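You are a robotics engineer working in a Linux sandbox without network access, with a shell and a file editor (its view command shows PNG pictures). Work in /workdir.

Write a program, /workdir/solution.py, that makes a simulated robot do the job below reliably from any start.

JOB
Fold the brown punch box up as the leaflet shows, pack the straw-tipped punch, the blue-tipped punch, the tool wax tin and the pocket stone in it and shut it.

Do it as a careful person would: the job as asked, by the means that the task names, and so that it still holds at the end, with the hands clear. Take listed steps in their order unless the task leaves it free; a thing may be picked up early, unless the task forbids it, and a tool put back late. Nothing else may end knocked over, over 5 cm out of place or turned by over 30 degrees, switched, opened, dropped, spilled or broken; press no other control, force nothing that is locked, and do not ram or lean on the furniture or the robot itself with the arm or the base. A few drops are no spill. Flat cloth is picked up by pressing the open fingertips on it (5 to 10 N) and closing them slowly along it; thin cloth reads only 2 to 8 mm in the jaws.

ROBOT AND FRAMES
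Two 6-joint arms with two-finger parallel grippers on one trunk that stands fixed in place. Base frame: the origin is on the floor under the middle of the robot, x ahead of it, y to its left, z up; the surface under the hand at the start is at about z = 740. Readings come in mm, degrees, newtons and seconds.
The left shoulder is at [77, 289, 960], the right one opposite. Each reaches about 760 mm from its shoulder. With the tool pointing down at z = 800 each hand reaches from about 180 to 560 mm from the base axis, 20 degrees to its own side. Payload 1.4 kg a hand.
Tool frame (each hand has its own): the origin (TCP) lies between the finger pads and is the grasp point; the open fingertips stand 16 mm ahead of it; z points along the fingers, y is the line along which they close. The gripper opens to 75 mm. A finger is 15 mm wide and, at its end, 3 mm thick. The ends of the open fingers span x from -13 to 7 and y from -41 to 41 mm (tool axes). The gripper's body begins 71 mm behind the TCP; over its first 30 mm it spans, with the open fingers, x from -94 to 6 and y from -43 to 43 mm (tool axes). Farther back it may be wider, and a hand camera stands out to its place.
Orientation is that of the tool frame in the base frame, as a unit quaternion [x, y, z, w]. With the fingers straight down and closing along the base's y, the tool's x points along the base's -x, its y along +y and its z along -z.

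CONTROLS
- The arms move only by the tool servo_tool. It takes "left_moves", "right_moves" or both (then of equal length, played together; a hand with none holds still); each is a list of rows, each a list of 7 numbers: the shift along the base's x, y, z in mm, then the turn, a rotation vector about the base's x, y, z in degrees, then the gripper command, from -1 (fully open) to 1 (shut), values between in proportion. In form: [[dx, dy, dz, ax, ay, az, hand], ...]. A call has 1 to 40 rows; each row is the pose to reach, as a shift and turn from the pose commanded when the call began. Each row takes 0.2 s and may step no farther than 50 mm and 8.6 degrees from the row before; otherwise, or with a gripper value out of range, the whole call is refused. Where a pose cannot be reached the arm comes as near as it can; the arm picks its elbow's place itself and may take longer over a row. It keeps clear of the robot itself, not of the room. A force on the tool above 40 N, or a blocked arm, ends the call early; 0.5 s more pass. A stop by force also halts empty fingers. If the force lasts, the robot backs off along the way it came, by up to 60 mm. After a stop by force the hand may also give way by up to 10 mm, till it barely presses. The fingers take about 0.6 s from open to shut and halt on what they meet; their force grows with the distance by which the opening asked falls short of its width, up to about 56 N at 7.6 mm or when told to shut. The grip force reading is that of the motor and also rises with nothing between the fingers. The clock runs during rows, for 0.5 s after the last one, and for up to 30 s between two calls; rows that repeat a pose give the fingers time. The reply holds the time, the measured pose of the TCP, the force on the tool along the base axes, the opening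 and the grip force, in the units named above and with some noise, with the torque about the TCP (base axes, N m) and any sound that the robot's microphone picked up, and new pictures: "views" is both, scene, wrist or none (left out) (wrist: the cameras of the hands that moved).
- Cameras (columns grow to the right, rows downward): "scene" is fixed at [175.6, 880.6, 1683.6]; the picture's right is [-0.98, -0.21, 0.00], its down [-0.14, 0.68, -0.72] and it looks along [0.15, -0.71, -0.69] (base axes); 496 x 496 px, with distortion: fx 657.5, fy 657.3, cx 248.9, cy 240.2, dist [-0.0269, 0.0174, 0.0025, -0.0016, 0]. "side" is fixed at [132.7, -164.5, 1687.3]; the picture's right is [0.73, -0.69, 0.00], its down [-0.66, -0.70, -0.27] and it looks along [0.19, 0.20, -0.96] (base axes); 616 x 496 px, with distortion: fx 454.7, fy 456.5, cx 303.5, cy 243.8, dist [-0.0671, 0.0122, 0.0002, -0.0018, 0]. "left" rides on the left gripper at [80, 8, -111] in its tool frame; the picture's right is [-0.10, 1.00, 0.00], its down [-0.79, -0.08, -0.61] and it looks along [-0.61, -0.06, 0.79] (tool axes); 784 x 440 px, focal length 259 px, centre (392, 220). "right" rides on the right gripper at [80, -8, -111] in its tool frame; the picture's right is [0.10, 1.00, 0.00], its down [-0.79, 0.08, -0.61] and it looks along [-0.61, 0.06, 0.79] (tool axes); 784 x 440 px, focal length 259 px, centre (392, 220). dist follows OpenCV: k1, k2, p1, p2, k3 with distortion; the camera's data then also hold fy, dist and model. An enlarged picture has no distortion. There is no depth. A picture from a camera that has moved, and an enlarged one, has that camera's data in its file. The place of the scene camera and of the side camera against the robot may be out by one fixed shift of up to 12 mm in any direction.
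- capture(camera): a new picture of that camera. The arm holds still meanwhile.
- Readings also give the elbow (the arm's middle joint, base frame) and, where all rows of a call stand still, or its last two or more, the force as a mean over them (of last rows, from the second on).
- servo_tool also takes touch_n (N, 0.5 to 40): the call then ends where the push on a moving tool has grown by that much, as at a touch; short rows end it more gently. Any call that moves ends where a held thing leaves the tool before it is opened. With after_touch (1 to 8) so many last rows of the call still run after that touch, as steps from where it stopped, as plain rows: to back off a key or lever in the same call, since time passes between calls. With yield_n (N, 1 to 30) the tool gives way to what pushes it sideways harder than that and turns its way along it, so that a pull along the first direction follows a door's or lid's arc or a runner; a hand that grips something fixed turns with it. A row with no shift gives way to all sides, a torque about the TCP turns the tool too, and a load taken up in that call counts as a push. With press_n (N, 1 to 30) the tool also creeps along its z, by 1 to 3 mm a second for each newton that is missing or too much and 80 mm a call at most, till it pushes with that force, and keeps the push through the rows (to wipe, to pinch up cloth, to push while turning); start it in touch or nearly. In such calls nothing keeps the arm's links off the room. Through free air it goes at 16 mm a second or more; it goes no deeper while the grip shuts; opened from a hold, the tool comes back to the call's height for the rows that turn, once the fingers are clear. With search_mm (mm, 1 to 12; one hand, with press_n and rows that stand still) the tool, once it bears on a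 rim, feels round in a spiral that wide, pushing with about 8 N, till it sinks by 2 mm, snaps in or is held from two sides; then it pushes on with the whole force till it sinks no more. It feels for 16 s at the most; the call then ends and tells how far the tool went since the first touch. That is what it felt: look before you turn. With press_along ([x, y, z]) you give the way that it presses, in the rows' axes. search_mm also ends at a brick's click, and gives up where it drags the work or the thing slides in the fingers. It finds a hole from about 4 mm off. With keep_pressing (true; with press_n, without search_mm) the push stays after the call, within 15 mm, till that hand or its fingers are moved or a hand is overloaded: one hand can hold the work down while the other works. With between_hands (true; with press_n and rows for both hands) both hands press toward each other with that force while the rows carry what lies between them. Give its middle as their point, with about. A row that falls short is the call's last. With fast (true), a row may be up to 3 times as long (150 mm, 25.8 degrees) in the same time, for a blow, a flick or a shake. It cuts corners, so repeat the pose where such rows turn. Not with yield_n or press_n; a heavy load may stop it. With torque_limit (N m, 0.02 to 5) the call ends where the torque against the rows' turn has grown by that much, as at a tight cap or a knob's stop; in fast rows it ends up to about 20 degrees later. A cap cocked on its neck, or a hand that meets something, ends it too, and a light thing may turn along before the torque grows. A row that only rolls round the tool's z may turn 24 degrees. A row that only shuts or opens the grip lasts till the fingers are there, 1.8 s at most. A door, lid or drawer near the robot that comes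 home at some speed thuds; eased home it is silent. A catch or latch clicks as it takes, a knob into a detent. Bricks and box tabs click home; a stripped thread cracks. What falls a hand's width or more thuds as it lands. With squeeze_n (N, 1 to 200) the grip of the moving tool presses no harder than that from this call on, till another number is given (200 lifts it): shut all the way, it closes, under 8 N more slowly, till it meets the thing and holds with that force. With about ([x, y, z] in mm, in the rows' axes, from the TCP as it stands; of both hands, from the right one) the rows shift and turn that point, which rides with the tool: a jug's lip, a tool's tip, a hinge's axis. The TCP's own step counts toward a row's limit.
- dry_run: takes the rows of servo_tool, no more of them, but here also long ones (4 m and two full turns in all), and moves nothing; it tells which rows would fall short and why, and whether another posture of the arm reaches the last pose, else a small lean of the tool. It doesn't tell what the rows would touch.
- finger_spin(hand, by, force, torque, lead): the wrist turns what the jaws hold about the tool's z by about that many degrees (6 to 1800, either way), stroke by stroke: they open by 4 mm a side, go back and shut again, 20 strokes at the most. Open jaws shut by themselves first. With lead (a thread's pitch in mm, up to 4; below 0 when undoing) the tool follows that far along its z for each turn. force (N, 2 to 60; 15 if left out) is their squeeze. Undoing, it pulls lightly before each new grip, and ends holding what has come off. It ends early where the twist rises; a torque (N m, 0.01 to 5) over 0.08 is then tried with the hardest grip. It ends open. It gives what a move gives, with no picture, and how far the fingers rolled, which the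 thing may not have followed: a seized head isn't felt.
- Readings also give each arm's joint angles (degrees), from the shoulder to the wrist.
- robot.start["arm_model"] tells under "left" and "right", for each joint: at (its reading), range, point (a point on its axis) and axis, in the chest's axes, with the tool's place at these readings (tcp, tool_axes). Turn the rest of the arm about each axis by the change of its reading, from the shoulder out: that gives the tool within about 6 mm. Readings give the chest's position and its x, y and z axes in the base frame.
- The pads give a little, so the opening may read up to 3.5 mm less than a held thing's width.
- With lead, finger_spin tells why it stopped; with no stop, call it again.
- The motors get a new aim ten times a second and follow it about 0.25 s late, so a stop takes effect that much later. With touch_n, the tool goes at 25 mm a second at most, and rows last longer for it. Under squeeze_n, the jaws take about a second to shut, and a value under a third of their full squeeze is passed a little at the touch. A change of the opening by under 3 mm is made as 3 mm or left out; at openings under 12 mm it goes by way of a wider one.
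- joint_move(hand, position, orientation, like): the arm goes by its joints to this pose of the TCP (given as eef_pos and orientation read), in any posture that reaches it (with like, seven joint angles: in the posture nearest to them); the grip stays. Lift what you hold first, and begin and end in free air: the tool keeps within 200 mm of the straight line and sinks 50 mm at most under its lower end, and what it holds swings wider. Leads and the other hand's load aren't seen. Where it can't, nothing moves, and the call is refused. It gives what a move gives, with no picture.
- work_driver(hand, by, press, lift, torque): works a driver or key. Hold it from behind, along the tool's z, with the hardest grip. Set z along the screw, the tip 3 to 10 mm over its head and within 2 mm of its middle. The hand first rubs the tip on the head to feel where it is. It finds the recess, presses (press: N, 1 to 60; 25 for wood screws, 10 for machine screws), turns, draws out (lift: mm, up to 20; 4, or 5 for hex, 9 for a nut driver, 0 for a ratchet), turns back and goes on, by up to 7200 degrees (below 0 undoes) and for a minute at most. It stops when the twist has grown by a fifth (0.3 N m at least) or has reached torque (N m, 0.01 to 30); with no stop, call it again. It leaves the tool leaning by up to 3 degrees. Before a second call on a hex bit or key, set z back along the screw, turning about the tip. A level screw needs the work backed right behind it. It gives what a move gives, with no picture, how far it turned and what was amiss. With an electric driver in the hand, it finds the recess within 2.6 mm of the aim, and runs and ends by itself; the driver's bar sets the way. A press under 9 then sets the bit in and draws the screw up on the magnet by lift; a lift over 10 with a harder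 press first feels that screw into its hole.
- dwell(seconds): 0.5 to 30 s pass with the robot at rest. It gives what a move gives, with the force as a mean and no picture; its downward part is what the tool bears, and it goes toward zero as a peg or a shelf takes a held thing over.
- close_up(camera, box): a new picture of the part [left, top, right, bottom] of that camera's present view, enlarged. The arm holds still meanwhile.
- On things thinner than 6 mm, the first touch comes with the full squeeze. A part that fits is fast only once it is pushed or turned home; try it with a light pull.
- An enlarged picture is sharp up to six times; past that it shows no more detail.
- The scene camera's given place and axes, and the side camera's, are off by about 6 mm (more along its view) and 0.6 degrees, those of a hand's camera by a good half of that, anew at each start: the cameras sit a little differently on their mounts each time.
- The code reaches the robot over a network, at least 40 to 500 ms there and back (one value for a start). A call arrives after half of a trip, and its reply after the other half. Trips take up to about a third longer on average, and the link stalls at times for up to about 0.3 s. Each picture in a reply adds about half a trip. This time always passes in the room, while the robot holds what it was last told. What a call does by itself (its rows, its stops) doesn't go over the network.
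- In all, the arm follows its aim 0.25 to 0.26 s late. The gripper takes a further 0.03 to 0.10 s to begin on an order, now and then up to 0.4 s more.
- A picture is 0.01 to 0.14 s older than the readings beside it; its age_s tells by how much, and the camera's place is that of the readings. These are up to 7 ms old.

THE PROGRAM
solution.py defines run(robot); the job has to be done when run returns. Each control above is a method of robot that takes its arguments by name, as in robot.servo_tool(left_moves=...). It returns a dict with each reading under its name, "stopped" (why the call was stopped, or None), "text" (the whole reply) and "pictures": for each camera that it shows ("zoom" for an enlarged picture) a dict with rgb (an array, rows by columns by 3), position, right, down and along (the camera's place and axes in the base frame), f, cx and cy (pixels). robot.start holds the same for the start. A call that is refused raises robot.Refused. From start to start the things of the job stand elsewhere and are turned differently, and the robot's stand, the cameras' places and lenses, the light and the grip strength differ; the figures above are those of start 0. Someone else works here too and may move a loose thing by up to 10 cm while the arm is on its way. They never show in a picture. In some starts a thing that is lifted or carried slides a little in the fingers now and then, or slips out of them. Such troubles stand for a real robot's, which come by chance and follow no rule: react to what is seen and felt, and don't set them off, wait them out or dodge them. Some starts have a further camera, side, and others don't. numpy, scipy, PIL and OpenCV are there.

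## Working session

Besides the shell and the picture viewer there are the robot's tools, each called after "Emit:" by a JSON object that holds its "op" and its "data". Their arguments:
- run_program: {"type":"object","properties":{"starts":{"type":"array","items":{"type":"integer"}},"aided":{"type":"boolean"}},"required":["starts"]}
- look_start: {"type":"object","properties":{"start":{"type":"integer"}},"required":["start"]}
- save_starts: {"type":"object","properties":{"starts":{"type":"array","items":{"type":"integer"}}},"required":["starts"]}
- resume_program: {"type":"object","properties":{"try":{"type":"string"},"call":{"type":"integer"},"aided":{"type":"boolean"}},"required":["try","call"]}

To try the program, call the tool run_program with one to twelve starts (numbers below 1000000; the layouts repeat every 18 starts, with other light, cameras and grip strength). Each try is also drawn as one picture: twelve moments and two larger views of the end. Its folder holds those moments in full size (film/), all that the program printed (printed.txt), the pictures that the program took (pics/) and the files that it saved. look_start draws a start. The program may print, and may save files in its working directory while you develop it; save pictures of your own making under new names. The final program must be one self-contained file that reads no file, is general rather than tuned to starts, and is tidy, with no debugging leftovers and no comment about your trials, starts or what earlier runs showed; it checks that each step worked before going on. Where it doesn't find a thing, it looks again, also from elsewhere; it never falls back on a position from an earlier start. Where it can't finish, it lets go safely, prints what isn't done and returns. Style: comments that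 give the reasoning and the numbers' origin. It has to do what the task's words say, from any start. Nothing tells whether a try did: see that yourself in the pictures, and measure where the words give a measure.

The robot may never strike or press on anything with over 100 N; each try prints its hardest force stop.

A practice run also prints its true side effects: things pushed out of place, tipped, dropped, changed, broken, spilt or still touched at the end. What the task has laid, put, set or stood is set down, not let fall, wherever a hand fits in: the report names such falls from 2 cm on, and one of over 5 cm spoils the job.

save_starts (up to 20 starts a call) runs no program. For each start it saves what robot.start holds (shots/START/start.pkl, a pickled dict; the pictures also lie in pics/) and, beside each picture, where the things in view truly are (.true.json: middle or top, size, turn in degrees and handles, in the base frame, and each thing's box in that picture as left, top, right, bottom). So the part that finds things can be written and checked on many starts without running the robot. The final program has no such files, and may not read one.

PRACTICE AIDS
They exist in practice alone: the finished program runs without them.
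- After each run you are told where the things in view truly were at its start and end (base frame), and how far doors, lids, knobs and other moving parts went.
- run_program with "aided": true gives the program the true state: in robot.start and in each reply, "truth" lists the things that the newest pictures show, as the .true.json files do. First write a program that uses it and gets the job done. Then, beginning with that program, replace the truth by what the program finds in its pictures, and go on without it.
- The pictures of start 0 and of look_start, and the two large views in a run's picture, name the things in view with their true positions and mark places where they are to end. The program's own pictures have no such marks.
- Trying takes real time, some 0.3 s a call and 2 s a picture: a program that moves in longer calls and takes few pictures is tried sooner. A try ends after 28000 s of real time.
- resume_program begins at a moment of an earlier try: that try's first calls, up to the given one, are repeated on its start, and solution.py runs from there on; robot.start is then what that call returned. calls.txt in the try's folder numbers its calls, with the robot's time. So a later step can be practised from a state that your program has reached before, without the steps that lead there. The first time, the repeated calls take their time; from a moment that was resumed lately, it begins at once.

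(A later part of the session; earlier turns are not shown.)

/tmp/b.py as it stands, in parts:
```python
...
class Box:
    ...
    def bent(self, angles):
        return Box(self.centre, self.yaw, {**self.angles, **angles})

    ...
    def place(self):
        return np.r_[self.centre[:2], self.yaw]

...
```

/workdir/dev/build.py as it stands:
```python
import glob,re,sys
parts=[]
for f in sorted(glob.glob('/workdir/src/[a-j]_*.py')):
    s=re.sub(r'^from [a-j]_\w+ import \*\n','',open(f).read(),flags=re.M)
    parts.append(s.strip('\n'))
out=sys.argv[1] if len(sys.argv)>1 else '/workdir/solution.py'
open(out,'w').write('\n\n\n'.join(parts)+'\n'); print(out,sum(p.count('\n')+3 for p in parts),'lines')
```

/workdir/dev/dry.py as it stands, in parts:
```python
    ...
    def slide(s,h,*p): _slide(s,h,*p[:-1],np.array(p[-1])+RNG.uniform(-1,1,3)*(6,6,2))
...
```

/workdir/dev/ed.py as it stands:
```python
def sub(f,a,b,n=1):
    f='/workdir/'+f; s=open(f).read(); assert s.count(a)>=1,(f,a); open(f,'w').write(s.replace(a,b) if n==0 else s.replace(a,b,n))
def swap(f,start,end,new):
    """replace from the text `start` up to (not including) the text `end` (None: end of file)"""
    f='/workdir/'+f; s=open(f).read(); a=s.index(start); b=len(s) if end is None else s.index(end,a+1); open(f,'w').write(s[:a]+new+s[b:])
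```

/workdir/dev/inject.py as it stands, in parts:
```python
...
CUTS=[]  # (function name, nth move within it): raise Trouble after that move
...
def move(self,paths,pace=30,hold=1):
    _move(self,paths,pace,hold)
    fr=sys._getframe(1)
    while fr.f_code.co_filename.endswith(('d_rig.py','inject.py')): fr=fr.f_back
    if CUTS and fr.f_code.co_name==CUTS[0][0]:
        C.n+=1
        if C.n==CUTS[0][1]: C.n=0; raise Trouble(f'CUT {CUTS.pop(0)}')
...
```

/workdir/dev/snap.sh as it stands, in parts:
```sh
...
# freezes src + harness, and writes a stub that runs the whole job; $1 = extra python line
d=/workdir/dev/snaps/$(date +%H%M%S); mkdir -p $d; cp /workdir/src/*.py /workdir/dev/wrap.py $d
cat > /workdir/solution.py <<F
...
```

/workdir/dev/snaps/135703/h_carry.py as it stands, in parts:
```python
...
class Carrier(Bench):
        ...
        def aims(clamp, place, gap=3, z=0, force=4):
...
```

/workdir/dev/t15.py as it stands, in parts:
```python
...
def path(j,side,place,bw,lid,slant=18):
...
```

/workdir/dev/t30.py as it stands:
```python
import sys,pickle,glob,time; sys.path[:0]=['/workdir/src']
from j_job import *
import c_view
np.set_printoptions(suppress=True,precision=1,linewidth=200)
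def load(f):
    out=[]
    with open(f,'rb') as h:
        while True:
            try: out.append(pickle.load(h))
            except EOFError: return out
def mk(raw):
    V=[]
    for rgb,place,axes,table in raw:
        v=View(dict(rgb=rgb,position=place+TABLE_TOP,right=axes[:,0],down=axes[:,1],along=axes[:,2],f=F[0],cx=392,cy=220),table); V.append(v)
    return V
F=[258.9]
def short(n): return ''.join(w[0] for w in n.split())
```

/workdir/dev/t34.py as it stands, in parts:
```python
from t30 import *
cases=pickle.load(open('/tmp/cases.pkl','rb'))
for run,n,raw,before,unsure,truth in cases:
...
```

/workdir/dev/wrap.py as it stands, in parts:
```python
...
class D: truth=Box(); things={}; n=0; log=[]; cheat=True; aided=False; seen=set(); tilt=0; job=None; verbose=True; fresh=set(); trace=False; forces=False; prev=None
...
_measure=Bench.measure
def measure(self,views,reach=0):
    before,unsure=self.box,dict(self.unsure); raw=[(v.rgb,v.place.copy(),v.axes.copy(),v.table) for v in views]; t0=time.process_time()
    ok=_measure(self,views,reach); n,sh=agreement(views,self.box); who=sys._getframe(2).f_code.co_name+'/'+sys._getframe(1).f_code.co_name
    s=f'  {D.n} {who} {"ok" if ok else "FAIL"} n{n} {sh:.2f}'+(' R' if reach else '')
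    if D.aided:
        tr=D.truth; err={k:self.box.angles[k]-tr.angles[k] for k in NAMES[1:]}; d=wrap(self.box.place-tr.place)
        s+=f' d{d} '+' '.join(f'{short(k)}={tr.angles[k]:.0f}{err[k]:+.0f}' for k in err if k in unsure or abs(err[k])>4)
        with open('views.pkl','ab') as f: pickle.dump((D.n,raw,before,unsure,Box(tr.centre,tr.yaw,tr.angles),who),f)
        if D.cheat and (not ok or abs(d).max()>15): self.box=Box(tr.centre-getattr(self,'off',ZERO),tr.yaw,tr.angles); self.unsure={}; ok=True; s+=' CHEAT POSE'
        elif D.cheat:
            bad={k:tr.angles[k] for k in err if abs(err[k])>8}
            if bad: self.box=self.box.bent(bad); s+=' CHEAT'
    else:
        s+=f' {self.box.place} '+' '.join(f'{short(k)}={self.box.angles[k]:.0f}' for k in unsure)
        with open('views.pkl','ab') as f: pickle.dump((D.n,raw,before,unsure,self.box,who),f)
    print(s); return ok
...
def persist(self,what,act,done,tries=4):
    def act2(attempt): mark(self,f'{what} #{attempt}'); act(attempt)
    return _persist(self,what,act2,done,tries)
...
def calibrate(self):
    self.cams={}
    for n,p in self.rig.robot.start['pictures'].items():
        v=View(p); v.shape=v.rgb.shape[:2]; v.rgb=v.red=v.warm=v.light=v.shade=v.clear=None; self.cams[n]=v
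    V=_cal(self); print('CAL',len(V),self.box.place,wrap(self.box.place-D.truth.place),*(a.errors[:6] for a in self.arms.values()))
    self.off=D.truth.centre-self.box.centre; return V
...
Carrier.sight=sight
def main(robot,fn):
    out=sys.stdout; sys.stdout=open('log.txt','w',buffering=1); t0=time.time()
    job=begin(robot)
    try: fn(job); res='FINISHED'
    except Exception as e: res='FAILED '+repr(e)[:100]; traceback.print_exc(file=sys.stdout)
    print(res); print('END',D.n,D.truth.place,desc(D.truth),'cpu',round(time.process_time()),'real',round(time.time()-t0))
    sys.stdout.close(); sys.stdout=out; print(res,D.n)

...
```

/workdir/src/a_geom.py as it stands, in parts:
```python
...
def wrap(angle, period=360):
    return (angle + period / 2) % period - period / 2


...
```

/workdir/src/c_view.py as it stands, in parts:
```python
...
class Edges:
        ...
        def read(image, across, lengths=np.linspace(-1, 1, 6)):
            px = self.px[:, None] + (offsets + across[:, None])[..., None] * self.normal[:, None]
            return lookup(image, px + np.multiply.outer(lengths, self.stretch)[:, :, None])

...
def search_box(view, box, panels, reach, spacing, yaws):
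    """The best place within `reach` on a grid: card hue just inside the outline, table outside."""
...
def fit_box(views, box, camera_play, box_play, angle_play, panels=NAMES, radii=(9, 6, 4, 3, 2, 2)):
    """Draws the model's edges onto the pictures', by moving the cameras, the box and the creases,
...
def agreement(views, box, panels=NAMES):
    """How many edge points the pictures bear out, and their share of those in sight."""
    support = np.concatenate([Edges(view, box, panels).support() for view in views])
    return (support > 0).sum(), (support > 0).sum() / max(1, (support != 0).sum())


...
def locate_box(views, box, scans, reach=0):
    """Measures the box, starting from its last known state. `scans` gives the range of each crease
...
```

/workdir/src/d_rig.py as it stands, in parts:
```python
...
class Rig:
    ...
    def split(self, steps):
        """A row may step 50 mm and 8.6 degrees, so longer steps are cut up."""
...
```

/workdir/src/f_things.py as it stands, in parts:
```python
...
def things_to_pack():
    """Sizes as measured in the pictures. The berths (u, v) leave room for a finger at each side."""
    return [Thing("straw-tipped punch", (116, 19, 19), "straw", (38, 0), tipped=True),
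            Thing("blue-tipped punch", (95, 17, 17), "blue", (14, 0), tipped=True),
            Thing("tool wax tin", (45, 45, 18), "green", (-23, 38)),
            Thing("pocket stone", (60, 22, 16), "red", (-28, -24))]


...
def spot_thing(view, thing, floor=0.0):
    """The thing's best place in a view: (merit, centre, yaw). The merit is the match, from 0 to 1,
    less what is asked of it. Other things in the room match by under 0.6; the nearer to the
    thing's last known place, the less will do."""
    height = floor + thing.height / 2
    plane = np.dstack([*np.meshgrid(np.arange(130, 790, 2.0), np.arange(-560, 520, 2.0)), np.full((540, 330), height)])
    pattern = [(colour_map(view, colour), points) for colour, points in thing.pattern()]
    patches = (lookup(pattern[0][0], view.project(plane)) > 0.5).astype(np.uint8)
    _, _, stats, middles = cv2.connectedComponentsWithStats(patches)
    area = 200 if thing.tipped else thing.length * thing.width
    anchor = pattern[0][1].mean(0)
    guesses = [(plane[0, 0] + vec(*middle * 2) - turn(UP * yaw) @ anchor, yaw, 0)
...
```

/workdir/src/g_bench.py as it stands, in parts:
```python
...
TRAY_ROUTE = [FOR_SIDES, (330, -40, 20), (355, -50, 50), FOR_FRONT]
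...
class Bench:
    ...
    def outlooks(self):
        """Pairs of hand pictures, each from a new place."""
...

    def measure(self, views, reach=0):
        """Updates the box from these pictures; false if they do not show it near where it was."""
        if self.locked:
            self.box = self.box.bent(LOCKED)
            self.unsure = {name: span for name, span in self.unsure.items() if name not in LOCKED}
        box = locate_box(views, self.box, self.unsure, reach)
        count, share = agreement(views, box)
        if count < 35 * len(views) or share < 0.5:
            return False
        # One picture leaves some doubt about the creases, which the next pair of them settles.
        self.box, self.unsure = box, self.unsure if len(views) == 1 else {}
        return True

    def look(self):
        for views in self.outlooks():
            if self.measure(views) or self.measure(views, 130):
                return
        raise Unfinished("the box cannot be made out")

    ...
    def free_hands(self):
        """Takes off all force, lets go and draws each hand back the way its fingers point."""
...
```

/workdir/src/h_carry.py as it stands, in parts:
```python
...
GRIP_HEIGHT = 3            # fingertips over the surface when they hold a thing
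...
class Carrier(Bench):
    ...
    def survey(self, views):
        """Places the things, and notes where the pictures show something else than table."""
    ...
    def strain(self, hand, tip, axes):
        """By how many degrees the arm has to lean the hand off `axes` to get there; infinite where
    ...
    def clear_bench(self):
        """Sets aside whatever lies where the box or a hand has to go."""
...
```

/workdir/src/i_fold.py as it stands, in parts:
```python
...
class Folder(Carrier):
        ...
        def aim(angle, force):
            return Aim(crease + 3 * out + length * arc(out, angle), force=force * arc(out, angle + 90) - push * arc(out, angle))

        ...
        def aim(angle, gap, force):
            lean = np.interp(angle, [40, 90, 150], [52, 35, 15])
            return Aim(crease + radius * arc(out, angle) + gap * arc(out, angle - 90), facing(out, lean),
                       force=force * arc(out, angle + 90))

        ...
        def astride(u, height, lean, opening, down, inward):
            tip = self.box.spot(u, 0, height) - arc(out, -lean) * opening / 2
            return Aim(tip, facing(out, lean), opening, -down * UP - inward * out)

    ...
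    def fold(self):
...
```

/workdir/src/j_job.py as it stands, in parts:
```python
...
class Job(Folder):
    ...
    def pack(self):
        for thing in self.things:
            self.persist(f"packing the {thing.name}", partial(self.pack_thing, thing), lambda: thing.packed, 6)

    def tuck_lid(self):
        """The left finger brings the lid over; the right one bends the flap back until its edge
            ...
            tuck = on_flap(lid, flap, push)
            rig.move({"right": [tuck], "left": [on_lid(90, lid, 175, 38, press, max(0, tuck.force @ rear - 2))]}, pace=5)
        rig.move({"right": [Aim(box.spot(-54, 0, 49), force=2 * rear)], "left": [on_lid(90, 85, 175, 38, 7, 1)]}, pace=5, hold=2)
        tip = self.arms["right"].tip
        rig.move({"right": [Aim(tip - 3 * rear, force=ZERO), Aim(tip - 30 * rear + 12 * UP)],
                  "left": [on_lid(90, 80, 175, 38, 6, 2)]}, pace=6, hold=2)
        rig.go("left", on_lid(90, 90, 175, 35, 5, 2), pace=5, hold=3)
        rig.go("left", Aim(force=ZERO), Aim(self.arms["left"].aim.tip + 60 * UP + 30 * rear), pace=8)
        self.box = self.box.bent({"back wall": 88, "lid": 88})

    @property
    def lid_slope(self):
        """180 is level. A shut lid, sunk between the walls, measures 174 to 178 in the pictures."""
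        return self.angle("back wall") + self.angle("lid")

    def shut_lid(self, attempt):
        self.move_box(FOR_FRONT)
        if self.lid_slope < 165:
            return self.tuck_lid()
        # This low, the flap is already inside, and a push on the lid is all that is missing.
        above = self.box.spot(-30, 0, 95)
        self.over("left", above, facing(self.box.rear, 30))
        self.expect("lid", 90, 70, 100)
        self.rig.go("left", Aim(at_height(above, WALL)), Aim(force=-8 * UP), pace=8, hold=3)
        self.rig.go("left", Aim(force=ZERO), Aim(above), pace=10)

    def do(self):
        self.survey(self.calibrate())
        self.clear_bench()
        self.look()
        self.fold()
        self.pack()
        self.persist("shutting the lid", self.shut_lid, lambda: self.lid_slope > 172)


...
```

Emit:
{"op": "resume_program", "data": {"try": "100_start48", "call": 649, "aided": true}}

```text
start 48: the program ran to its end; ended at 1212 s after 43 calls; force stops 0; side effects: none; picture: runs/101_start48/film.png
truly, at the start (base frame, mm): brown punch box middle [435.0, 44.0, 741.0], turned -120.0 degrees; straw-tipped punch middle [377.0, 244.0, 749.0], turned -98.0 degrees; brown punch box inside top [437.0, 44.0, 743.0], turned -120.0 degrees; blue-tipped punch middle [513.0, 215.0, 748.0], turned -127.0 degrees; tool wax tin middle [560.0, -234.0, 749.0], turned -25.0 degrees; pocket stone middle [476.0, -237.0, 748.0], turned 93.0 degrees; brown punch box inner wall middle [316.0, 114.0, 741.0], turned to 0.0 degrees (shut 90.0, open 0.0); brown punch box wall top middle [338.0, 101.0, 741.0], turned to -0.0 degrees (shut 90.0, open 0.0); brown punch box front wall middle [360.0, 88.0, 741.0], turned to -0.0 degrees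 (shut 90.0, open 0.0); brown punch box left front ear middle [408.0, 175.0, 741.0], turned to -0.0 degrees (shut 90.0, open 0.0); brown punch box right front ear middle [308.0, 4.0, 741.0], turned to -0.0 degrees (shut 90.0, open 0.0); brown punch box left side middle [485.0, 130.0, 741.0], turned to -0.0 degrees (shut 90.0, open 0.0); brown punch box right side middle [386.0, -41.0, 741.0], turned to -0.0 degrees (shut 90.0, open 0.0); brown punch box back wall middle [510.0, 1.0, 741.0], turned to -0.0 degrees (shut 90.0, open 0.0); brown punch box left back ear middle [560.0, 87.0, 741.0], turned to 0.0 degrees (shut 90.0, open 0.0); brown punch box right back ear middle [460.0, -84.0, 741.0], turned to 0.0 degrees (shut 90.0, open 0.0)
truly, at the end (base frame, mm): brown punch box middle [393.0, -56.0, 741.0], turned -1.0 degrees; straw-tipped punch middle [394.0, -7.0, 752.0], turned 178.0 degrees; brown punch box inside top [393.0, -54.0, 743.0], turned -1.0 degrees; blue-tipped punch middle [393.0, -32.0, 751.0], turned -12.0 degrees; tool wax tin middle [355.0, -73.0, 752.0], turned 34.0 degrees; pocket stone middle [419.0, -86.0, 751.0], turned 180.0 degrees; brown punch box wall top middle [392.0, -117.0, 787.0], turned to 80.4 degrees (shut 90.0, open 0.0); brown punch box front wall middle [392.0, -120.0, 764.0], turned to 89.4 degrees (shut 90.0, open 0.0); brown punch box inner wall middle [392.0, -113.0, 765.0], turned to 98.5 degrees (shut 90.0, open 0.0); brown punch box lid flap middle [392.0, -109.0, 762.0], turned to 83.7 degrees (shut 90.0, open 0.0); brown punch box lid middle [393.0, -49.0, 783.0], turned to 95.8 degrees (shut 90.0, open 0.0); brown punch box back wall middle [394.0, 9.0, 764.0], turned to 87.4 degrees (shut 90.0, open 0.0);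 brown punch box right back ear middle [444.0, 4.0, 764.0], turned to 89.4 degrees (shut 90.0, open 0.0); brown punch box left back ear middle [343.0, 6.0, 764.0], turned to 89.4 degrees (shut 90.0, open 0.0); brown punch box right lid wing middle [465.0, -52.0, 766.0], turned to 87.8 degrees (shut 90.0, open 0.0); brown punch box right side middle [469.0, -57.0, 764.0], turned to 90.5 degrees (shut 90.0, open 0.0)
truly, parts that move: brown punch box inner wall turns from 90 (shut) to 0 (open) degrees: 0 at the start, 0 to 99.9 on the way, 98.5 at the end; brown punch box wall top turns from 90 (shut) to 0 (open) degrees: -0 at the start, -0 to 81 on the way, 80.4 at the end; brown punch box front wall turns from 90 (shut) to 0 (open) degrees: -0 at the start, -0 to 90 on the way, 89.4 at the end; brown punch box left front ear turns from 90 (shut) to 0 (open) degrees: -0 at the start, -0 to -0 on the way, -0 at the end; brown punch box right front ear turns from 90 (shut) to 0 (open) degrees: -0 at the start, -0 to -0 on the way, -0 at the end; brown punch box left side turns from 90 (shut) to 0 (open) degrees: -0 at the start, -0 to 90.5 on the way, 90.5 at the end; brown punch box right side turns from 90 (shut) to 0 (open) degrees: -0 at the start, -0 to 90.5 on the way, 90.5 at the end; brown punch box back wall turns from 90 (shut) to 0 (open) degrees: -0 at the start, -0 to 90.5 on the way, 87.4 at the end
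FINISHED 695
```

```bash
cd /workdir; cat runs/101_start48/log.txt; ls runs/100_start48/ runs/100_start48/film; sed -n 650,678p runs/100_start48/calls.txt | tr '\n' ';'
```

```text
    ~ 654 move 32 [391. -50.  89.] fw=89 wt=80 iw=99 bw=51 l=44 f=64 ls=90 lfe=90 lbe=89 lw=88 rs=90 rfe=90 rbe=89 rw=88
  657 tuck_lid/glance ok n169 0.72 d[-0.1  0.9 -0.8] f=64+4
    ~ 667 move 32 [392. -58.  89.] bw=81 l=64 lbe=91 rbe=92
    ~ 673 move 32  f=68
    ~ 675 move 32  f=76
    ~ 677 move 32  f=90
    ~ 679 move 32  f=103
    ~ 681 move 32  f=117
    ~ 683 move 32  bw=85 l=70 f=125
    ~ 685 move 32  l=78 f=127
    ~ 687 move 32  l=81 f=122
    ~ 689 move 32 [393. -56.  89.] l=87 f=116
    ~ 691 move 32  f=91
    ~ 693 move 32  l=96 f=84
FINISHED
END 695 [393. -56.  89.] fw=89 wt=80 iw=98 bw=87 l=96 f=84 ls=90 lfe=90 lbe=89 lw=88 rs=90 rfe=90 rbe=89 rw=88 cpu 2 real 80
runs/100_start48/:
calls.txt
film
film.png
log.txt
pics
printed.txt
solution.py
views.pkl

runs/100_start48/film:
00_1010s.png
01_1010s.png
02_1011s.png
03_1011s.png
04_1067s.png
05_1067s.png
06_1126s.png
07_1126s.png
08_1187s.png
09_1187s.png
10_1239s.png
11_1239s.png
650 1170.5 s servo_tool;651 1171.5 s servo_tool;652 1171.6 s capture;653 1173.4 s servo_tool;654 1177.0 s servo_tool;655 1178.0 s servo_tool;656 1180.0 s servo_tool;657 1186.5 s servo_tool;658 1189.7 s servo_tool;659 1190.7 s servo_tool;660 1192.3 s servo_tool;661 1193.5 s servo_tool;662 1194.7 s servo_tool;663 1195.9 s servo_tool;664 1197.1 s servo_tool;665 1198.5 s servo_tool;666 1199.8 s servo_tool;667 1201.0 s servo_tool;668 1202.6 s servo_tool;669 1205.0 s servo_tool;670 1206.8 s servo_tool;671 1210.0 s servo_tool;672 1213.3 s servo_tool;673 1214.3 s servo_tool;674 1214.3 s capture;675 1214.5 s capture;676 1227.7 s servo_tool;677 1228.7 s servo_tool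;678 1231.9 s servo_tool;
```

```bash
cd /workdir; grep -l 'shutting the lid #1' runs/0[6-9]*/log.txt; grep -l 'shutting the lid #0' runs/0[6-9]*/log.txt | wc -l; python3 - <<'E'
import sys; sys.path[:0]=['dev']
from ed import *
sub('src/j_job.py','''        self.box = self.box.bent({"back wall": 88, "lid": 88})
''','')
sub('src/j_job.py','''            return self.tuck_lid()
''','''            self.tuck_lid()
            # This look is from high up, clear of a lid that has sprung open; the next is from close by.
            return self.look()
''')
sub('src/g_bench.py','def measure(self, views, reach=0):','def measure(self, views, reach=0, least_share=0.5):')
sub('src/g_bench.py','or share < 0.5:','or share < least_share:')
sub('src/g_bench.py','''        for views in self.outlooks():
            if self.measure(views) or self.measure(views, 130):
''','''        """A true fit bears out two thirds of the edges or more; less will do only if no outlook gives that."""
        for least_share, views in zip((0.65, 0.62, 0.56, 0.5), self.outlooks()):
            if any(self.measure(views, reach, least_share) for reach in (0, 130)):
''')
sub('dev/wrap.py','def measure(self,views,reach=0):','def measure(self,views,reach=0,ls=.5):')
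sub('dev/wrap.py','ok=_measure(self,views,reach);','ok=_measure(self,views,reach,ls);')
E
cat > solution.py <<'E'
import sys; sys.path[:0]=['/workdir/dev']
from inject import *
D.cheat=False
CUTS+=[('tuck_lid',8)]
def f(job):
    job.persist("shutting the lid", job.shut_lid, lambda: job.lid_slope>172, 5)
    print('again'); job.shut_lid(1); job.look()
def run(robot): main(robot,f)
E
for s in 46 52; do grep -n 'MARK shutting' runs/094_start$s/log.txt; done
```

```text
runs/096_start48/log.txt
38
105:MARK shutting the lid #0 call 579 t 1072.4
104:MARK shutting the lid #0 call 568 t 1125.2
```

Emit:
{"op": "resume_program", "data": {"try": "094_start46", "call": 579, "aided": true}}

```text
start 46: the program ran to its end; ended at 1227 s after 84 calls; force stops 0; side effects: none; picture: runs/102_start46/film.png
truly, at the start (base frame, mm): brown punch box middle [365.0, -116.0, 741.0], turned -96.0 degrees; straw-tipped punch middle [334.0, 124.0, 749.0], turned -100.0 degrees; brown punch box inside top [367.0, -116.0, 743.0], turned -96.0 degrees; blue-tipped punch middle [551.0, 86.0, 748.0], turned 95.0 degrees; tool wax tin middle [321.0, -326.0, 749.0], turned 160.0 degrees; pocket stone middle [468.0, -298.0, 748.0], turned 130.0 degrees; brown punch box left front ear middle [287.0, -8.0, 741.0], turned to -0.0 degrees (shut 90.0, open 0.0); brown punch box left side middle [376.0, -17.0, 741.0], turned to -0.0 degrees (shut 90.0, open 0.0); brown punch box right side middle [355.0, -214.0, 741.0], turned to -0.0 degrees (shut 90.0, open 0.0); brown punch box right front ear middle [266.0, -204.0, 741.0], turned to -0.0 degrees (shut 90.0, open 0.0); brown punch box right back ear middle [440.0, -223.0, 741.0], turned to 0.0 degrees (shut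 90.0, open 0.0); brown punch box front wall middle [279.0, -106.0, 741.0], turned to -0.0 degrees (shut 90.0, open 0.0); brown punch box left back ear middle [462.0, -27.0, 741.0], turned to 0.0 degrees (shut 90.0, open 0.0); brown punch box wall top middle [253.0, -104.0, 741.0], turned to -0.0 degrees (shut 90.0, open 0.0); brown punch box inner wall middle [228.0, -101.0, 741.0], turned to 0.0 degrees (shut 90.0, open 0.0); brown punch box back wall middle [452.0, -125.0, 741.0], turned to -0.0 degrees (shut 90.0, open 0.0)
truly, at the end (base frame, mm): brown punch box middle [389.0, -51.0, 741.0], turned -1.0 degrees; straw-tipped punch middle [394.0, -2.0, 752.0], turned 1.0 degrees; brown punch box inside top [389.0, -49.0, 743.0], turned -1.0 degrees; blue-tipped punch middle [398.0, -32.0, 751.0], turned 179.0 degrees; tool wax tin middle [351.0, -69.0, 752.0], turned -131.0 degrees; pocket stone middle [415.0, -80.0, 751.0], turned -180.0 degrees; brown punch box wall top middle [388.0, -112.0, 787.0], turned to 82.9 degrees (shut 90.0, open 0.0); brown punch box front wall middle [388.0, -115.0, 764.0], turned to 89.4 degrees (shut 90.0, open 0.0); brown punch box inner wall middle [389.0, -108.0, 765.0], turned to 96.9 degrees (shut 90.0, open 0.0); brown punch box lid flap middle [389.0, -104.0, 762.0], turned to 82.8 degrees (shut 90.0, open 0.0); brown punch box right front ear middle [436.0, -113.0, 764.0], turned to 89.6 degrees (shut 90.0, open 0.0); brown punch box left front ear middle [341.0, -111.0, 764.0], turned to 89.6 degrees (shut 90.0, open 0.0); brown punch box back wall middle [390.0, 14.0, 764.0], turned to 87.4 degrees (shut 90.0, open 0.0); brown punch box lid middle [389.0, -44.0, 783.0], turned to 95.8 degrees (shut 90.0, open 0.0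); brown punch box left back ear middle [339.0, 11.0, 764.0], turned to 89.4 degrees (shut 90.0, open 0.0); brown punch box right side middle [466.0, -52.0, 764.0], turned to 89.9 degrees (shut 90.0, open 0.0)
truly, parts that move: brown punch box left front ear turns from 90 (shut) to 0 (open) degrees: -0 at the start, -72.1 to 145.3 on the way, 89.6 at the end; brown punch box left side turns from 90 (shut) to 0 (open) degrees: -0 at the start, -0 to 158.8 on the way, 90 at the end; brown punch box right side turns from 90 (shut) to 0 (open) degrees: -0 at the start, -0 to 158.6 on the way, 89.9 at the end; brown punch box right front ear turns from 90 (shut) to 0 (open) degrees: -0 at the start, -71.6 to 147.7 on the way, 89.6 at the end; brown punch box right back ear turns from 90 (shut) to 0 (open) degrees: 0 at the start, -71.5 to 161.1 on the way, 89.4 at the end; brown punch box front wall turns from 90 (shut) to 0 (open) degrees: -0 at the start, -0 to 90.6 on the way, 89.4 at the end; brown punch box left back ear turns from 90 (shut) to 0 (open) degrees: 0 at the start, -72 to 166.6 on the way, 89.4 at the end; brown punch box wall top turns from 90 (shut) to 0 (open) degrees: -0 at the start, -0 to 98.1 on the way, 82.9 at the end
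FINISHED 663
```

```bash
cd /workdir; cat runs/102*/log.txt; grep -A12 'shutting the lid #0' runs/096_start48/log.txt
```

```text
MARK shutting the lid #0 call 580 t 1073.5
MARK moving the box #0 call 581 t 1074.7
  588 pinch/glance ok n204 0.75 d[-3.8  1.9  0. ] f=57+7
  598 look/<genexpr> ok n559 0.69 d[-2.   0.9  0.1] l=9+5
  602 tuck_lid/glance ok n133 0.61 d[-2.3 -0.8 -0.7] l=9+5
shutting the lid: CUT ('tuck_lid', 8); trying again
  621 look/<genexpr> ok n517 0.68 d[-2.  -0.9 -0.1] bw=49-2 l=33+3 f=57-2 lw=89+5
MARK shutting the lid #1 call 622 t 1150.7
  625 tuck_lid/glance ok n173 0.70 d[-2.8  0.3 -0.5] lw=89+5
  649 look/<genexpr> ok n556 0.76 d[-1.7  0.1 -0.2] bw=87-0 l=95-5 f=84-22 lw=88+6
  654 look/<genexpr> ok n651 0.90 d[-2.7 -0.6  0.2] l=95-7 f=84-23 lw=88+6
again
  663 look/<genexpr> ok n628 0.89 d[-3.  -0.2  0.3] l=96-8 f=83-21 lw=88+6
FINISHED
END 663 [389. -51.  89.] fw=89 wt=83 iw=97 bw=87 l=96 f=83 ls=90 lfe=90 lbe=89 lw=88 rs=90 rfe=90 rbe=89 rw=89 cpu 13 real 190
MARK shutting the lid #0 call 923 t 1582.5
  925 tuck_lid/glance FAIL n5 0.02 d[-58.5 -54.6 -16.1] l=8+5
shutting the lid: the box is not where it was; trying again
  933 persist/look FAIL n38 0.05 d[-58.5 -54.6 -16.1] l=8+5
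  933 persist/look ok n609 0.78 R d[-2.8 -0.1 -1. ] 
MARK shutting the lid #1 call 934 t 1600.5
MARK moving the box #0 call 935 t 1601.6
  939 pinch/glance ok n167 0.76 d[-4.1  0.6 -1.2] l=8+4
  950 persist/look ok n678 0.83 d[-4.7  0.1 -0.8] 
  953 tuck_lid/glance ok n170 0.81 d[-5.2  3.2 -1.1] l=8+4
  977 persist/look ok n688 0.93 d[-4.6  0.9 -0.3] bw=87+3 l=96-10 f=84-15
FINISHED
END 977 [392. -51.  90.] fw=89 wt=82 iw=97 bw=87 l=96 f=84 ls=90 lfe=90 lbe=89 lw=88 rs=90 rfe=90 rbe=89 rw=88 cpu 77 real 950
```

```bash
cd /workdir; grep -H -E 'trying again' runs/0[7-9][0-4]*/log.txt runs/08*/log.txt | sort -u | cut -c1-170 | head -40; echo; grep -H -E 'sight .* stays' runs/094*/log.txt runs/08*/log.txt | python3 -c "
import sys,re
for l in sys.stdin:
    m=re.search(r'\[(.*)\]',l); v=[float(x) for x in m[1].split()]
    if len(v)==2 and max(map(abs,v))>12: print(l.strip())
" | head; grep -il 'moved\|someone' runs/094*/printed.txt | head
```

```text
runs/070_start10/log.txt:locking the front wall: stopped in row 1 (right hand): the force on the tool passed its limit at 40 N (the readings are from after the stop); the
runs/073_start1/log.txt:clearing the bench: the tool wax tin is not between the fingers; trying again
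runs/073_start10/log.txt:packing the straw-tipped punch: the straw-tipped punch is not where it was; trying again
runs/073_start11/log.txt:folding the left wing: the box is not where it was; trying again
runs/073_start2/log.txt:clearing the bench: the blue-tipped punch is not where it was; trying again
runs/073_start4/log.txt:folding the back ears: the box is not where it was; trying again
runs/089_start41/log.txt:packing the straw-tipped punch: a pose was out of reach; trying again
runs/089_start41/log.txt:packing the straw-tipped punch: stopped in row 2 (left hand): the force on the tool passed its limit at 40 N (the readings are from after the sto
runs/089_start41/log.txt:packing the straw-tipped punch: stopped in row 21 (left hand): the force on the tool passed its limit at 40 N (the readings are from after the st
runs/089_start41/log.txt:packing the straw-tipped punch: the box is not where it was; trying again
runs/089_start41/log.txt:packing the straw-tipped punch: the straw-tipped punch is not where it was; trying again
runs/089_start43/log.txt:raising the right side: the finger did not get under the side; trying again
runs/094_start55/log.txt:moving the box: stopped in row 2 (left hand): the arm was blocked (hand on something outside); the commanded pose is now the measured one; trying

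runs/089_start41/log.txt:  sight 648 stays straw- True 0.68 [ 21.3 -16.1]
```

```bash
cd /workdir; for d in runs/094* runs/082*; do echo $d $(grep -c stays $d/log.txt) $(grep -c '  carry' $d/log.txt); done; grep -E 'carry|stays' runs/094_start47/log.txt | cut -c1-200
```

```text
runs/094_start45 16 8
runs/094_start46 16 7
runs/094_start47 16 8
runs/094_start48 14 7
runs/094_start49 17 8
runs/094_start50 14 7
runs/094_start51 14 7
runs/094_start52 14 7
runs/094_start53 16 8
runs/094_start55 14 7
runs/082_start19
runs/082_start23
runs/082_start26
runs/082_start27
runs/082_start32
runs/082_start35
  carry 34 pocket stone right [ 607.6 -161.3    8. ] 53 ([603.0, -172.0, 748.0], 55.0) -> [(array([ 495., -390.,    0.]), 0)]
  sight 38 stays pocket True 0.70 [7.5 4.2]
  sight 42 stays pocket True 0.70 [8.  3.3]
  carry 56 tool wax tin right [ 515.5 -291.5    9. ] 0 ([508.0, -299.0, 749.0], -25.0) -> [(array([ 530., -285.,    0.]), None)]
  sight 59 stays tool w True 0.70 [9.4 1.5]
  sight 62 stays tool w True 0.70 [9.8 1.4]
  carry 74 straw-tipped punch left [478.3 249.8   9.5] 284 ([485.0, 240.0, 749.0], -76.0) -> [(array([515., 275.,   0.]), 90)]
  sight 76 stays straw- True 0.70 [-3.1  0.5]
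  sight 78 stays straw- True 0.70 [-3.4  0.6]
  carry 92 blue-tipped punch left [357.2 318.5   8.5] 20 ([365.0, 311.0, 748.0], 20.0) -> [(array([455., 385.,   0.]), 0)]
  sight 96 stays blue-t True 0.67 [-7.3 -2.4]
  sight 98 stays blue-t True 0.67 [-6.5 -4.1]
  carry 468 straw-tipped punch left [517.6 274.6   9.5] 269 ([521.0, 267.0, 749.0], -92.0) -> [(array([413.7, -35.5,   3. ]), np.float64(119.91362271859458))]
  sight 472 stays straw- True 0.70 [-3.3  3.8]
  sight 476 stays straw- True 0.70 [-3.   1.8]
  484 carry/glance ok n264 0.92 d[2.3 2.6 0.5] 
  carry 498 blue-tipped punch left [456.9 386.8   8.5] -1 ([466.0, 380.0, 748.0], -2.0) -> [(array([393.8, -46.4,   3. ]), np.float64(120.11111227951594))]
  sight 500 stays blue-t True 0.68 [-8.6 -0.1]
  sight 504 stays blue-t True 0.69 [-8.7 -0.8]
  512 carry/glance ok n268 0.92 d[2.5 2.  0.8] 
  carry 525 tool wax tin right [ 530.7 -284.2    9. ] 0 ([522.0, -293.0, 749.0], -25.0) -> [(array([343.2, -32.7,   3. ]), np.float64(120.17237973825559))]
  sight 529 stays tool w True 0.70 [10.7  1.4]
  sight 531 stays tool w True 0.70 [10.6  0.6]
  538 carry/glance ok n239 0.90 d[2.4 7.2 0.5] 
  carry 552 pocket stone right [ 494.  -392.1    8. ] 1 ([487.0, -399.0, 748.0], 0.0) -> [(array([363.9, -92.8,   3. ]), np.float64(119.87357663190616))]
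  sight 556 stays pocket True 0.67 [10.4  0.6]
  sight 558 stays pocket True 0.67 [11.1  1.4]
  565 carry/glance ok n130 0.92 d[3.7 5.2 0.7] grep: runs/082_start19/log.txt: No such file or directory
grep: runs/082_start19/log.txt: No such file or directory
grep: runs/082_start23/log.txt: No such file or directory
grep: runs/082_start23/log.txt: No such file or directory
grep: runs/082_start26/log.txt: No such file or directory
grep: runs/082_start26/log.txt: No such file or directory
grep: runs/082_start27/log.txt: No such file or directory
grep: runs/082_start27/log.txt: No such file or directory
grep: runs/082_start32/log.txt: No such file or directory
grep: runs/082_start32/log.txt: No such file or directory
grep: runs/082_start35/log.txt: No such file or directory
grep: runs/082_start35/log.txt: No such file or directory
```

```bash
cd /workdir; for s in 46 49; do grep -E 'carry |stays|CAL' runs/094_start$s/log.txt | cut -c1-120 | head -24; echo; done; ls runs/094_start46; cat runs/094_start46/printed.txt
```

```text
CAL 22 [ 361.  -114.9   -6.1] [-4.   1.1 -0.1] [-0.1  0.1 -0.1  0.   0.1  4.5] [-0.3 -0.2  1.  -1.  -1.9 -1.2]
  carry 36 blue-tipped punch left [549.1  88.3   8.5] 97 ([551.0, 86.0, 748.0], 95.0) -> [(array([520., 255.,   0.]), 90
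  sight 40 stays blue-t True 0.67 [ 1.7 -2. ]
  sight 43 stays blue-t True 0.67 [ 1.2 -3.6]
  carry 57 pocket stone right [ 465.1 -295.8    8. ] 130 ([468.0, -298.0, 748.0], 130.0) -> [(array([ 515., -300.,    0.
  sight 61 stays pocket True 0.70 [ 2.8 -0.4]
  sight 64 stays pocket True 0.70 [ 2.7 -0.3]
  carry 79 straw-tipped punch left [332.2 125.9   9.5] 260 ([334.0, 124.0, 749.0], -100.0) -> [(array([280., 250.,   0.]
  sight 81 stays straw- True 0.67 [ 2.2 -0.5]
  sight 83 stays straw- True 0.60 [ 2.4 -0.5]
  carry 460 straw-tipped punch left [280.9 254.2   9.5] 270 ([282.0, 249.0, 749.0], -90.0) -> [(array([412.5, -32.6,   3
  sight 464 stays straw- True 0.40 [2.5 3.3]
  sight 466 stays straw- True 0.39 [2.7 2.8]
  carry 488 blue-tipped punch left [521.9 262.2   8.5] 90 ([524.0, 256.0, 748.0], 90.0) -> [(array([392.4, -44.8,   3. ]
  sight 492 stays blue-t True 0.40 [1.8 5.2]
  sight 495 stays blue-t True 0.39 [2.2 4. ]
  carry 519 tool wax tin right [ 318.8 -325.7    9. ] 0 ([321.0, -326.0, 749.0], 160.0) -> [(array([341. , -30.4,   3. ]
  sight 523 stays tool w True 0.70 [ 2.6 -0.7]
  sight 525 stays tool w True 0.39 [ 1.3 -0.6]
  sight 528 stays tool w True 0.70 [3.6 0.7]
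  sight 531 stays tool w True 0.70 [ 3.4 -1. ]
  carry 553 pocket stone right [ 518.8 -303.1    8. ] 90 ([519.0, -303.0, 748.0], 90.0) -> [(array([363.4, -89.1,   3. ]
  sight 555 stays pocket True 0.70 [1.9 1.4]
  sight 559 stays pocket True 0.70 [1.5 4.4]

CAL 22 [356.1 -48.8  -2.5] [-3.9  1.2  0.5] [-0.6 -0.1 -0.   2.5 -0.1  2.9] [ 0.6 -0.  -0.  -2.3  0.3 -2.7]
  carry 35 pocket stone right [ 499.2 -210.5    8. ] 91 ([499.0, -212.0, 748.0], -100.0) -> [(array([ 515., -230.,    0.
  sight 39 stays pocket True 0.70 [4.7 3.3]
  sight 42 stays pocket True 0.70 [4.9 3.4]
  sight 45 stays pocket True 0.70 [6.8 3.1]
  carry 60 straw-tipped punch left [465.8 132.9   9.5] 327 ([471.0, 128.0, 749.0], -31.0) -> [(array([520., 270.,   0.])
  sight 63 stays straw- True 0.67 [-1.7  0.5]
  sight 67 stays straw- True 0.67 [-1.2  0.2]
  carry 82 tool wax tin right [ 407.7 -228.4    9. ] 0 ([406.0, -231.0, 749.0], -53.0) -> [(array([ 330., -310.,    0.])
  sight 85 stays tool w True 0.70 [4.1 4.2]
  sight 89 stays tool w True 0.70 [4.4 4.1]
  carry 104 blue-tipped punch left [388.6 248.7   8.5] 220 ([395.0, 243.0, 748.0], -146.0) -> [(array([390., 335.,   0.]
  sight 108 stays blue-t True 0.68 [-1.2 -0.4]
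  sight 112 stays blue-t True 0.70 [-0.  -0.7]
  carry 482 straw-tipped punch left [520.8 269.2   9.5] 270 ([525.0, 267.0, 749.0], -91.0) -> [(array([413.7, -34.2,   3
  sight 486 stays straw- True 0.57 [-1.7  1.5]
  sight 488 stays straw- True 0.53 [-1.7  2.7]
  carry 508 blue-tipped punch left [390.1 335.1   8.5] 180 ([397.0, 334.0, 748.0], 179.0) -> [(array([393.5, -46.3,   3.
  sight 512 stays blue-t True 0.70 [-3.8  0.9]
  sight 515 stays blue-t True 0.68 [-3.3  1.1]
  carry 537 tool wax tin right [ 329.7 -310.1    9. ] 0 ([328.0, -314.0, 749.0], -53.0) -> [(array([343.2, -31.1,   3. ]
  sight 540 stays tool w True 0.70 [6.5 0.5]
  sight 543 stays tool w True 0.70 [ 7.2 -1.1]
  carry 564 pocket stone right [ 515.2 -233.4    8. ] 90 ([513.0, -237.0, 748.0], -91.0) -> [(array([365.2, -90.1,   3. 

calls.txt
film
film.png
log.txt
pics
printed.txt
sights.pkl
solution.py
views.pkl
FINISHED 621
```

```bash
cd /workdir; python3 - <<'E'
import sys; sys.path[:0]=['dev']
from ed import *
swap('src/j_job.py','    def do(self):',None,'''    def shut(self):
        self.persist("shutting the lid", self.shut_lid, lambda: self.lid_slope > 172, 5)

    def get_ready(self):
        self.survey(self.calibrate())
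        self.look()
        self.clear_bench()


def run(robot):
    job = Job(robot)
    to_do = {"getting ready": job.get_ready, "folding the box": job.fold, "packing it": job.pack, "shutting it": job.shut}
    try:
        for name, stage in list(to_do.items()):
            stage()
            del to_do[name]
        print("The box is folded, packed and shut.")
    except (Unfinished, Trouble) as failure:
        job.free_hands()
        print(f"Stuck: {failure}. Not done: {', '.join(to_do)}.")
''')
sub('src/j_job.py','''"""180 is level. A shut lid, sunk between the walls, measures 174 to 178 in the pictures."""''','''"""180 is level. A shut lid lies sunk between the walls, whose rims then pass for its edges, at about 176."""''')
sub('src/f_things.py','''Other things in the room match by under 0.6; the nearer to the
    thing's last known place, the less will do."""''','''A look-alike lacks the outline and matches by under 0.6; the nearer
    to the thing's last known place, the less will do."""''')
sub('dev/wrap.py','def main(robot,fn):','''def _do(job): job.get_ready(); job.fold(); job.pack(); job.shut()
Job.do=_do
def main(robot,fn):''')
sub('dev/wrap.py',"who=sys._getframe(2).f_code.co_name+'/'+sys._getframe(1).f_code.co_name","who=(sys._getframe(3).f_code.co_name+'/look') if sys._getframe(1).f_code.co_name=='<genexpr>' else sys._getframe(2).f_code.co_name+'/'+sys._getframe(1).f_code.co_name")
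E
cat > dev/t35.py <<'E'
from t30 import *
import warnings
cases=pickle.load(open('/tmp/cases.pkl','rb'))
rng=np.random.default_rng(0)
for kind in ('black','white','noise','away'):
  for c in (cases[0],cases[8]):
    run,n,raw,before,unsure,truth=c
    raw=[({'black':r[0]*0,'white':r[0]*0+255,'noise':rng.integers(0,255,r[0].shape).astype(np.uint8),'away':r[0]}[kind],r[1]+(vec(0,2000,0) if kind=='away' else 0),r[2],r[3]) for r in raw]
    for reach in (0,130):
        V=mk(raw)
        try: b=locate_box(V,before,unsure,reach); print(kind,reach,agreement(V,b),end='; ')
        except Exception as e: print(kind,reach,'EXC',repr(e))
    for th in things_to_pack():
        th.centre=vec(400,200,9)
        try: print(f'{spot_thing(mk(raw)[0],th)[0]:.2f}',end=' ')
        except Exception as e: print(kind,'EXC',repr(e))
    try: b=search_box(mk(raw)[0],Box(vec(400,0)),NAMES,18,6,[0]); fit_box(mk(raw)[:1],b,(12,4),(0,0),{})
    except Exception as e: print(kind,'EXC',repr(e))
    print()
E
cd dev; python3 t35.py 2>&1 | cut -c1-250; cd ..; python3 dev/build.py; python3 -m pyflakes solution.py 2>&1 | head; awk 'length>130' solution.py | wc -l
```

```text
black 0 (np.int64(0), np.float64(0.0)); black 130 (np.int64(0), np.float64(0.0)); 0.00 0.00 0.00 0.00 
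black 0 (np.int64(0), np.float64(0.0)); black 130 (np.int64(0), np.float64(0.0)); 0.00 0.00 0.00 0.00 
white 0 (np.int64(0), np.float64(0.0)); white 130 (np.int64(0), np.float64(0.0)); 0.00 0.00 0.00 0.00 
white 0 (np.int64(0), np.float64(0.0)); white 130 (np.int64(0), np.float64(0.0)); 0.00 0.00 0.00 0.00 
noise 0 (np.int64(10), np.float64(0.5)); noise 130 (np.int64(36), np.float64(0.782608695652174)); 0.00 0.00 0.00 0.00 
noise 0 (np.int64(8), np.float64(0.8)); noise 130 (np.int64(17), np.float64(0.8095238095238095)); 0.00 0.00 0.00 0.00 
away 0 (np.int64(0), np.float64(0.0)); away 130 (np.int64(0), np.float64(0.0)); 0.00 0.00 0.00 0.00 
away 0 (np.int64(0), np.float64(0.0)); away 130 (np.int64(0), np.float64(0.0)); 0.00 0.00 0.00 0.00 
/workdir/solution.py 1972 lines
python3.13: No module named pyflakes
5
```

```bash
cd /workdir; cat > dev/lint.py <<'E'
import ast,re,sys,collections
src=open('/workdir/solution.py').read(); tree=ast.parse(src)
words=collections.Counter(re.findall(r'[A-Za-z_]\w*',src))
for n in ast.walk(tree):
    if isinstance(n,(ast.FunctionDef,ast.ClassDef)) and words[n.name]<2 and not n.name.startswith('__'): print('unused def',n.name)
    if isinstance(n,ast.Import) or isinstance(n,ast.ImportFrom):
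        for a in n.names:
            if words[a.asname or a.name]<2: print('unused import',a.name)
    if isinstance(n,ast.FunctionDef):
        st={x.id for x in ast.walk(n) if isinstance(x,ast.Name) and isinstance(x.ctx,ast.Store)}|{a.arg for a in n.args.args}
        ld={x.id for x in ast.walk(n) if isinstance(x,ast.Name) and isinstance(x.ctx,ast.Load)}
        u=st-ld-{'_','self'}
        if u: print('unused local',n.name,u)
for n in tree.body:
    if isinstance(n,ast.Assign):
        for x in ast.walk(n.targets[0]):
            if isinstance(x,ast.Name) and words[x.id]<2: print('unused const',x.id)
for i,l in enumerate(src.split('\n'),1):
    if len(l)>130: print('long',i,len(l))
E
python3 dev/lint.py; awk 'length>130' solution.py
```

```text
unused def run
unused local lock_front {'attempt'}
unused local raise_back {'attempt'}
unused local shut_lid {'attempt'}
unused local shift {'attempt'}
long 1359 137
long 1479 132
long 1509 134
long 1534 137
long 1754 140
                            total = cost + 3 * rank + 0.03 * abs(wrap(end_yaw - yaw)) + self.strain(hand, centre + GRIP_HEIGHT * UP, end)
                faults += [100 - (aims["left"].tip - aims["right"].tip)[1], *(abs(aim.tip[0] - 400) - 110 for aim in aims.values())]
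        self.rig.move({hand: [Aim(arm.tip + 2 * UP, force=ZERO), Aim(arm.tip + 30 * UP)] for hand, arm in self.arms.items()}, pace=10)
            self.slide("right", *[stop for stop in TRAY_ROUTE if self.box.yaw + 10 < stop[2] < place[2] - 10 and not self.locked], place)
            rig.go("right", start, astride(-87, 30, 35, 42, 0, 1), astride(-76, 34, 28, 42, 1, 4), astride(-65.5, 36, 20, 42, 3, 5), pace=5)
```

```bash
cd /workdir; python3 - <<'E'
import sys; sys.path[:0]=['dev']
from ed import *
sub('src/h_carry.py','''                            total = cost + 3 * rank + 0.03 * abs(wrap(end_yaw - yaw)) + self.strain(hand, centre + GRIP_HEIGHT * UP, end)
''','''                            total = cost + 3 * rank + 0.03 * abs(wrap(end_yaw - yaw))
                            total += self.strain(hand, centre + GRIP_HEIGHT * UP, end)
''')
sub('src/h_carry.py','''                faults += [100 - (aims["left"].tip - aims["right"].tip)[1], *(abs(aim.tip[0] - 400) - 110 for aim in aims.values())]
''','''                faults += [100 - (aims["left"].tip - aims["right"].tip)[1]]
                faults += [abs(aim.tip[0] - 400) - 110 for aim in aims.values()]
''')
sub('src/h_carry.py','''        self.rig.move({hand: [Aim(arm.tip + 2 * UP, force=ZERO), Aim(arm.tip + 30 * UP)] for hand, arm in self.arms.items()}, pace=10)
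''','''        self.rig.move({hand: [Aim(arm.tip + 2 * UP, force=ZERO), Aim(arm.tip + 30 * UP)]
                       for hand, arm in self.arms.items()}, pace=10)
''')
sub('src/i_fold.py','''            self.slide("right", *[stop for stop in TRAY_ROUTE if self.box.yaw + 10 < stop[2] < place[2] - 10 and not self.locked], place)
''','''            stops = [stop for stop in TRAY_ROUTE if self.box.yaw + 10 < stop[2] < place[2] - 10 and not self.locked]
            self.slide("right", *stops, place)
''')
sub('src/i_fold.py','''astride(-76, 34, 28, 42, 1, 4), astride(-65.5, 36, 20, 42, 3, 5), pace=5)''','''astride(-76, 34, 28, 42, 1, 4),
                   astride(-65.5, 36, 20, 42, 3, 5), pace=5)''')
E
python3 dev/build.py; python3 dev/lint.py; cp solution.py dev/cand_103.py
```

```text
/workdir/solution.py 1977 lines
unused def run
unused local lock_front {'attempt'}
unused local raise_back {'attempt'}
unused local shut_lid {'attempt'}
unused local shift {'attempt'}
```

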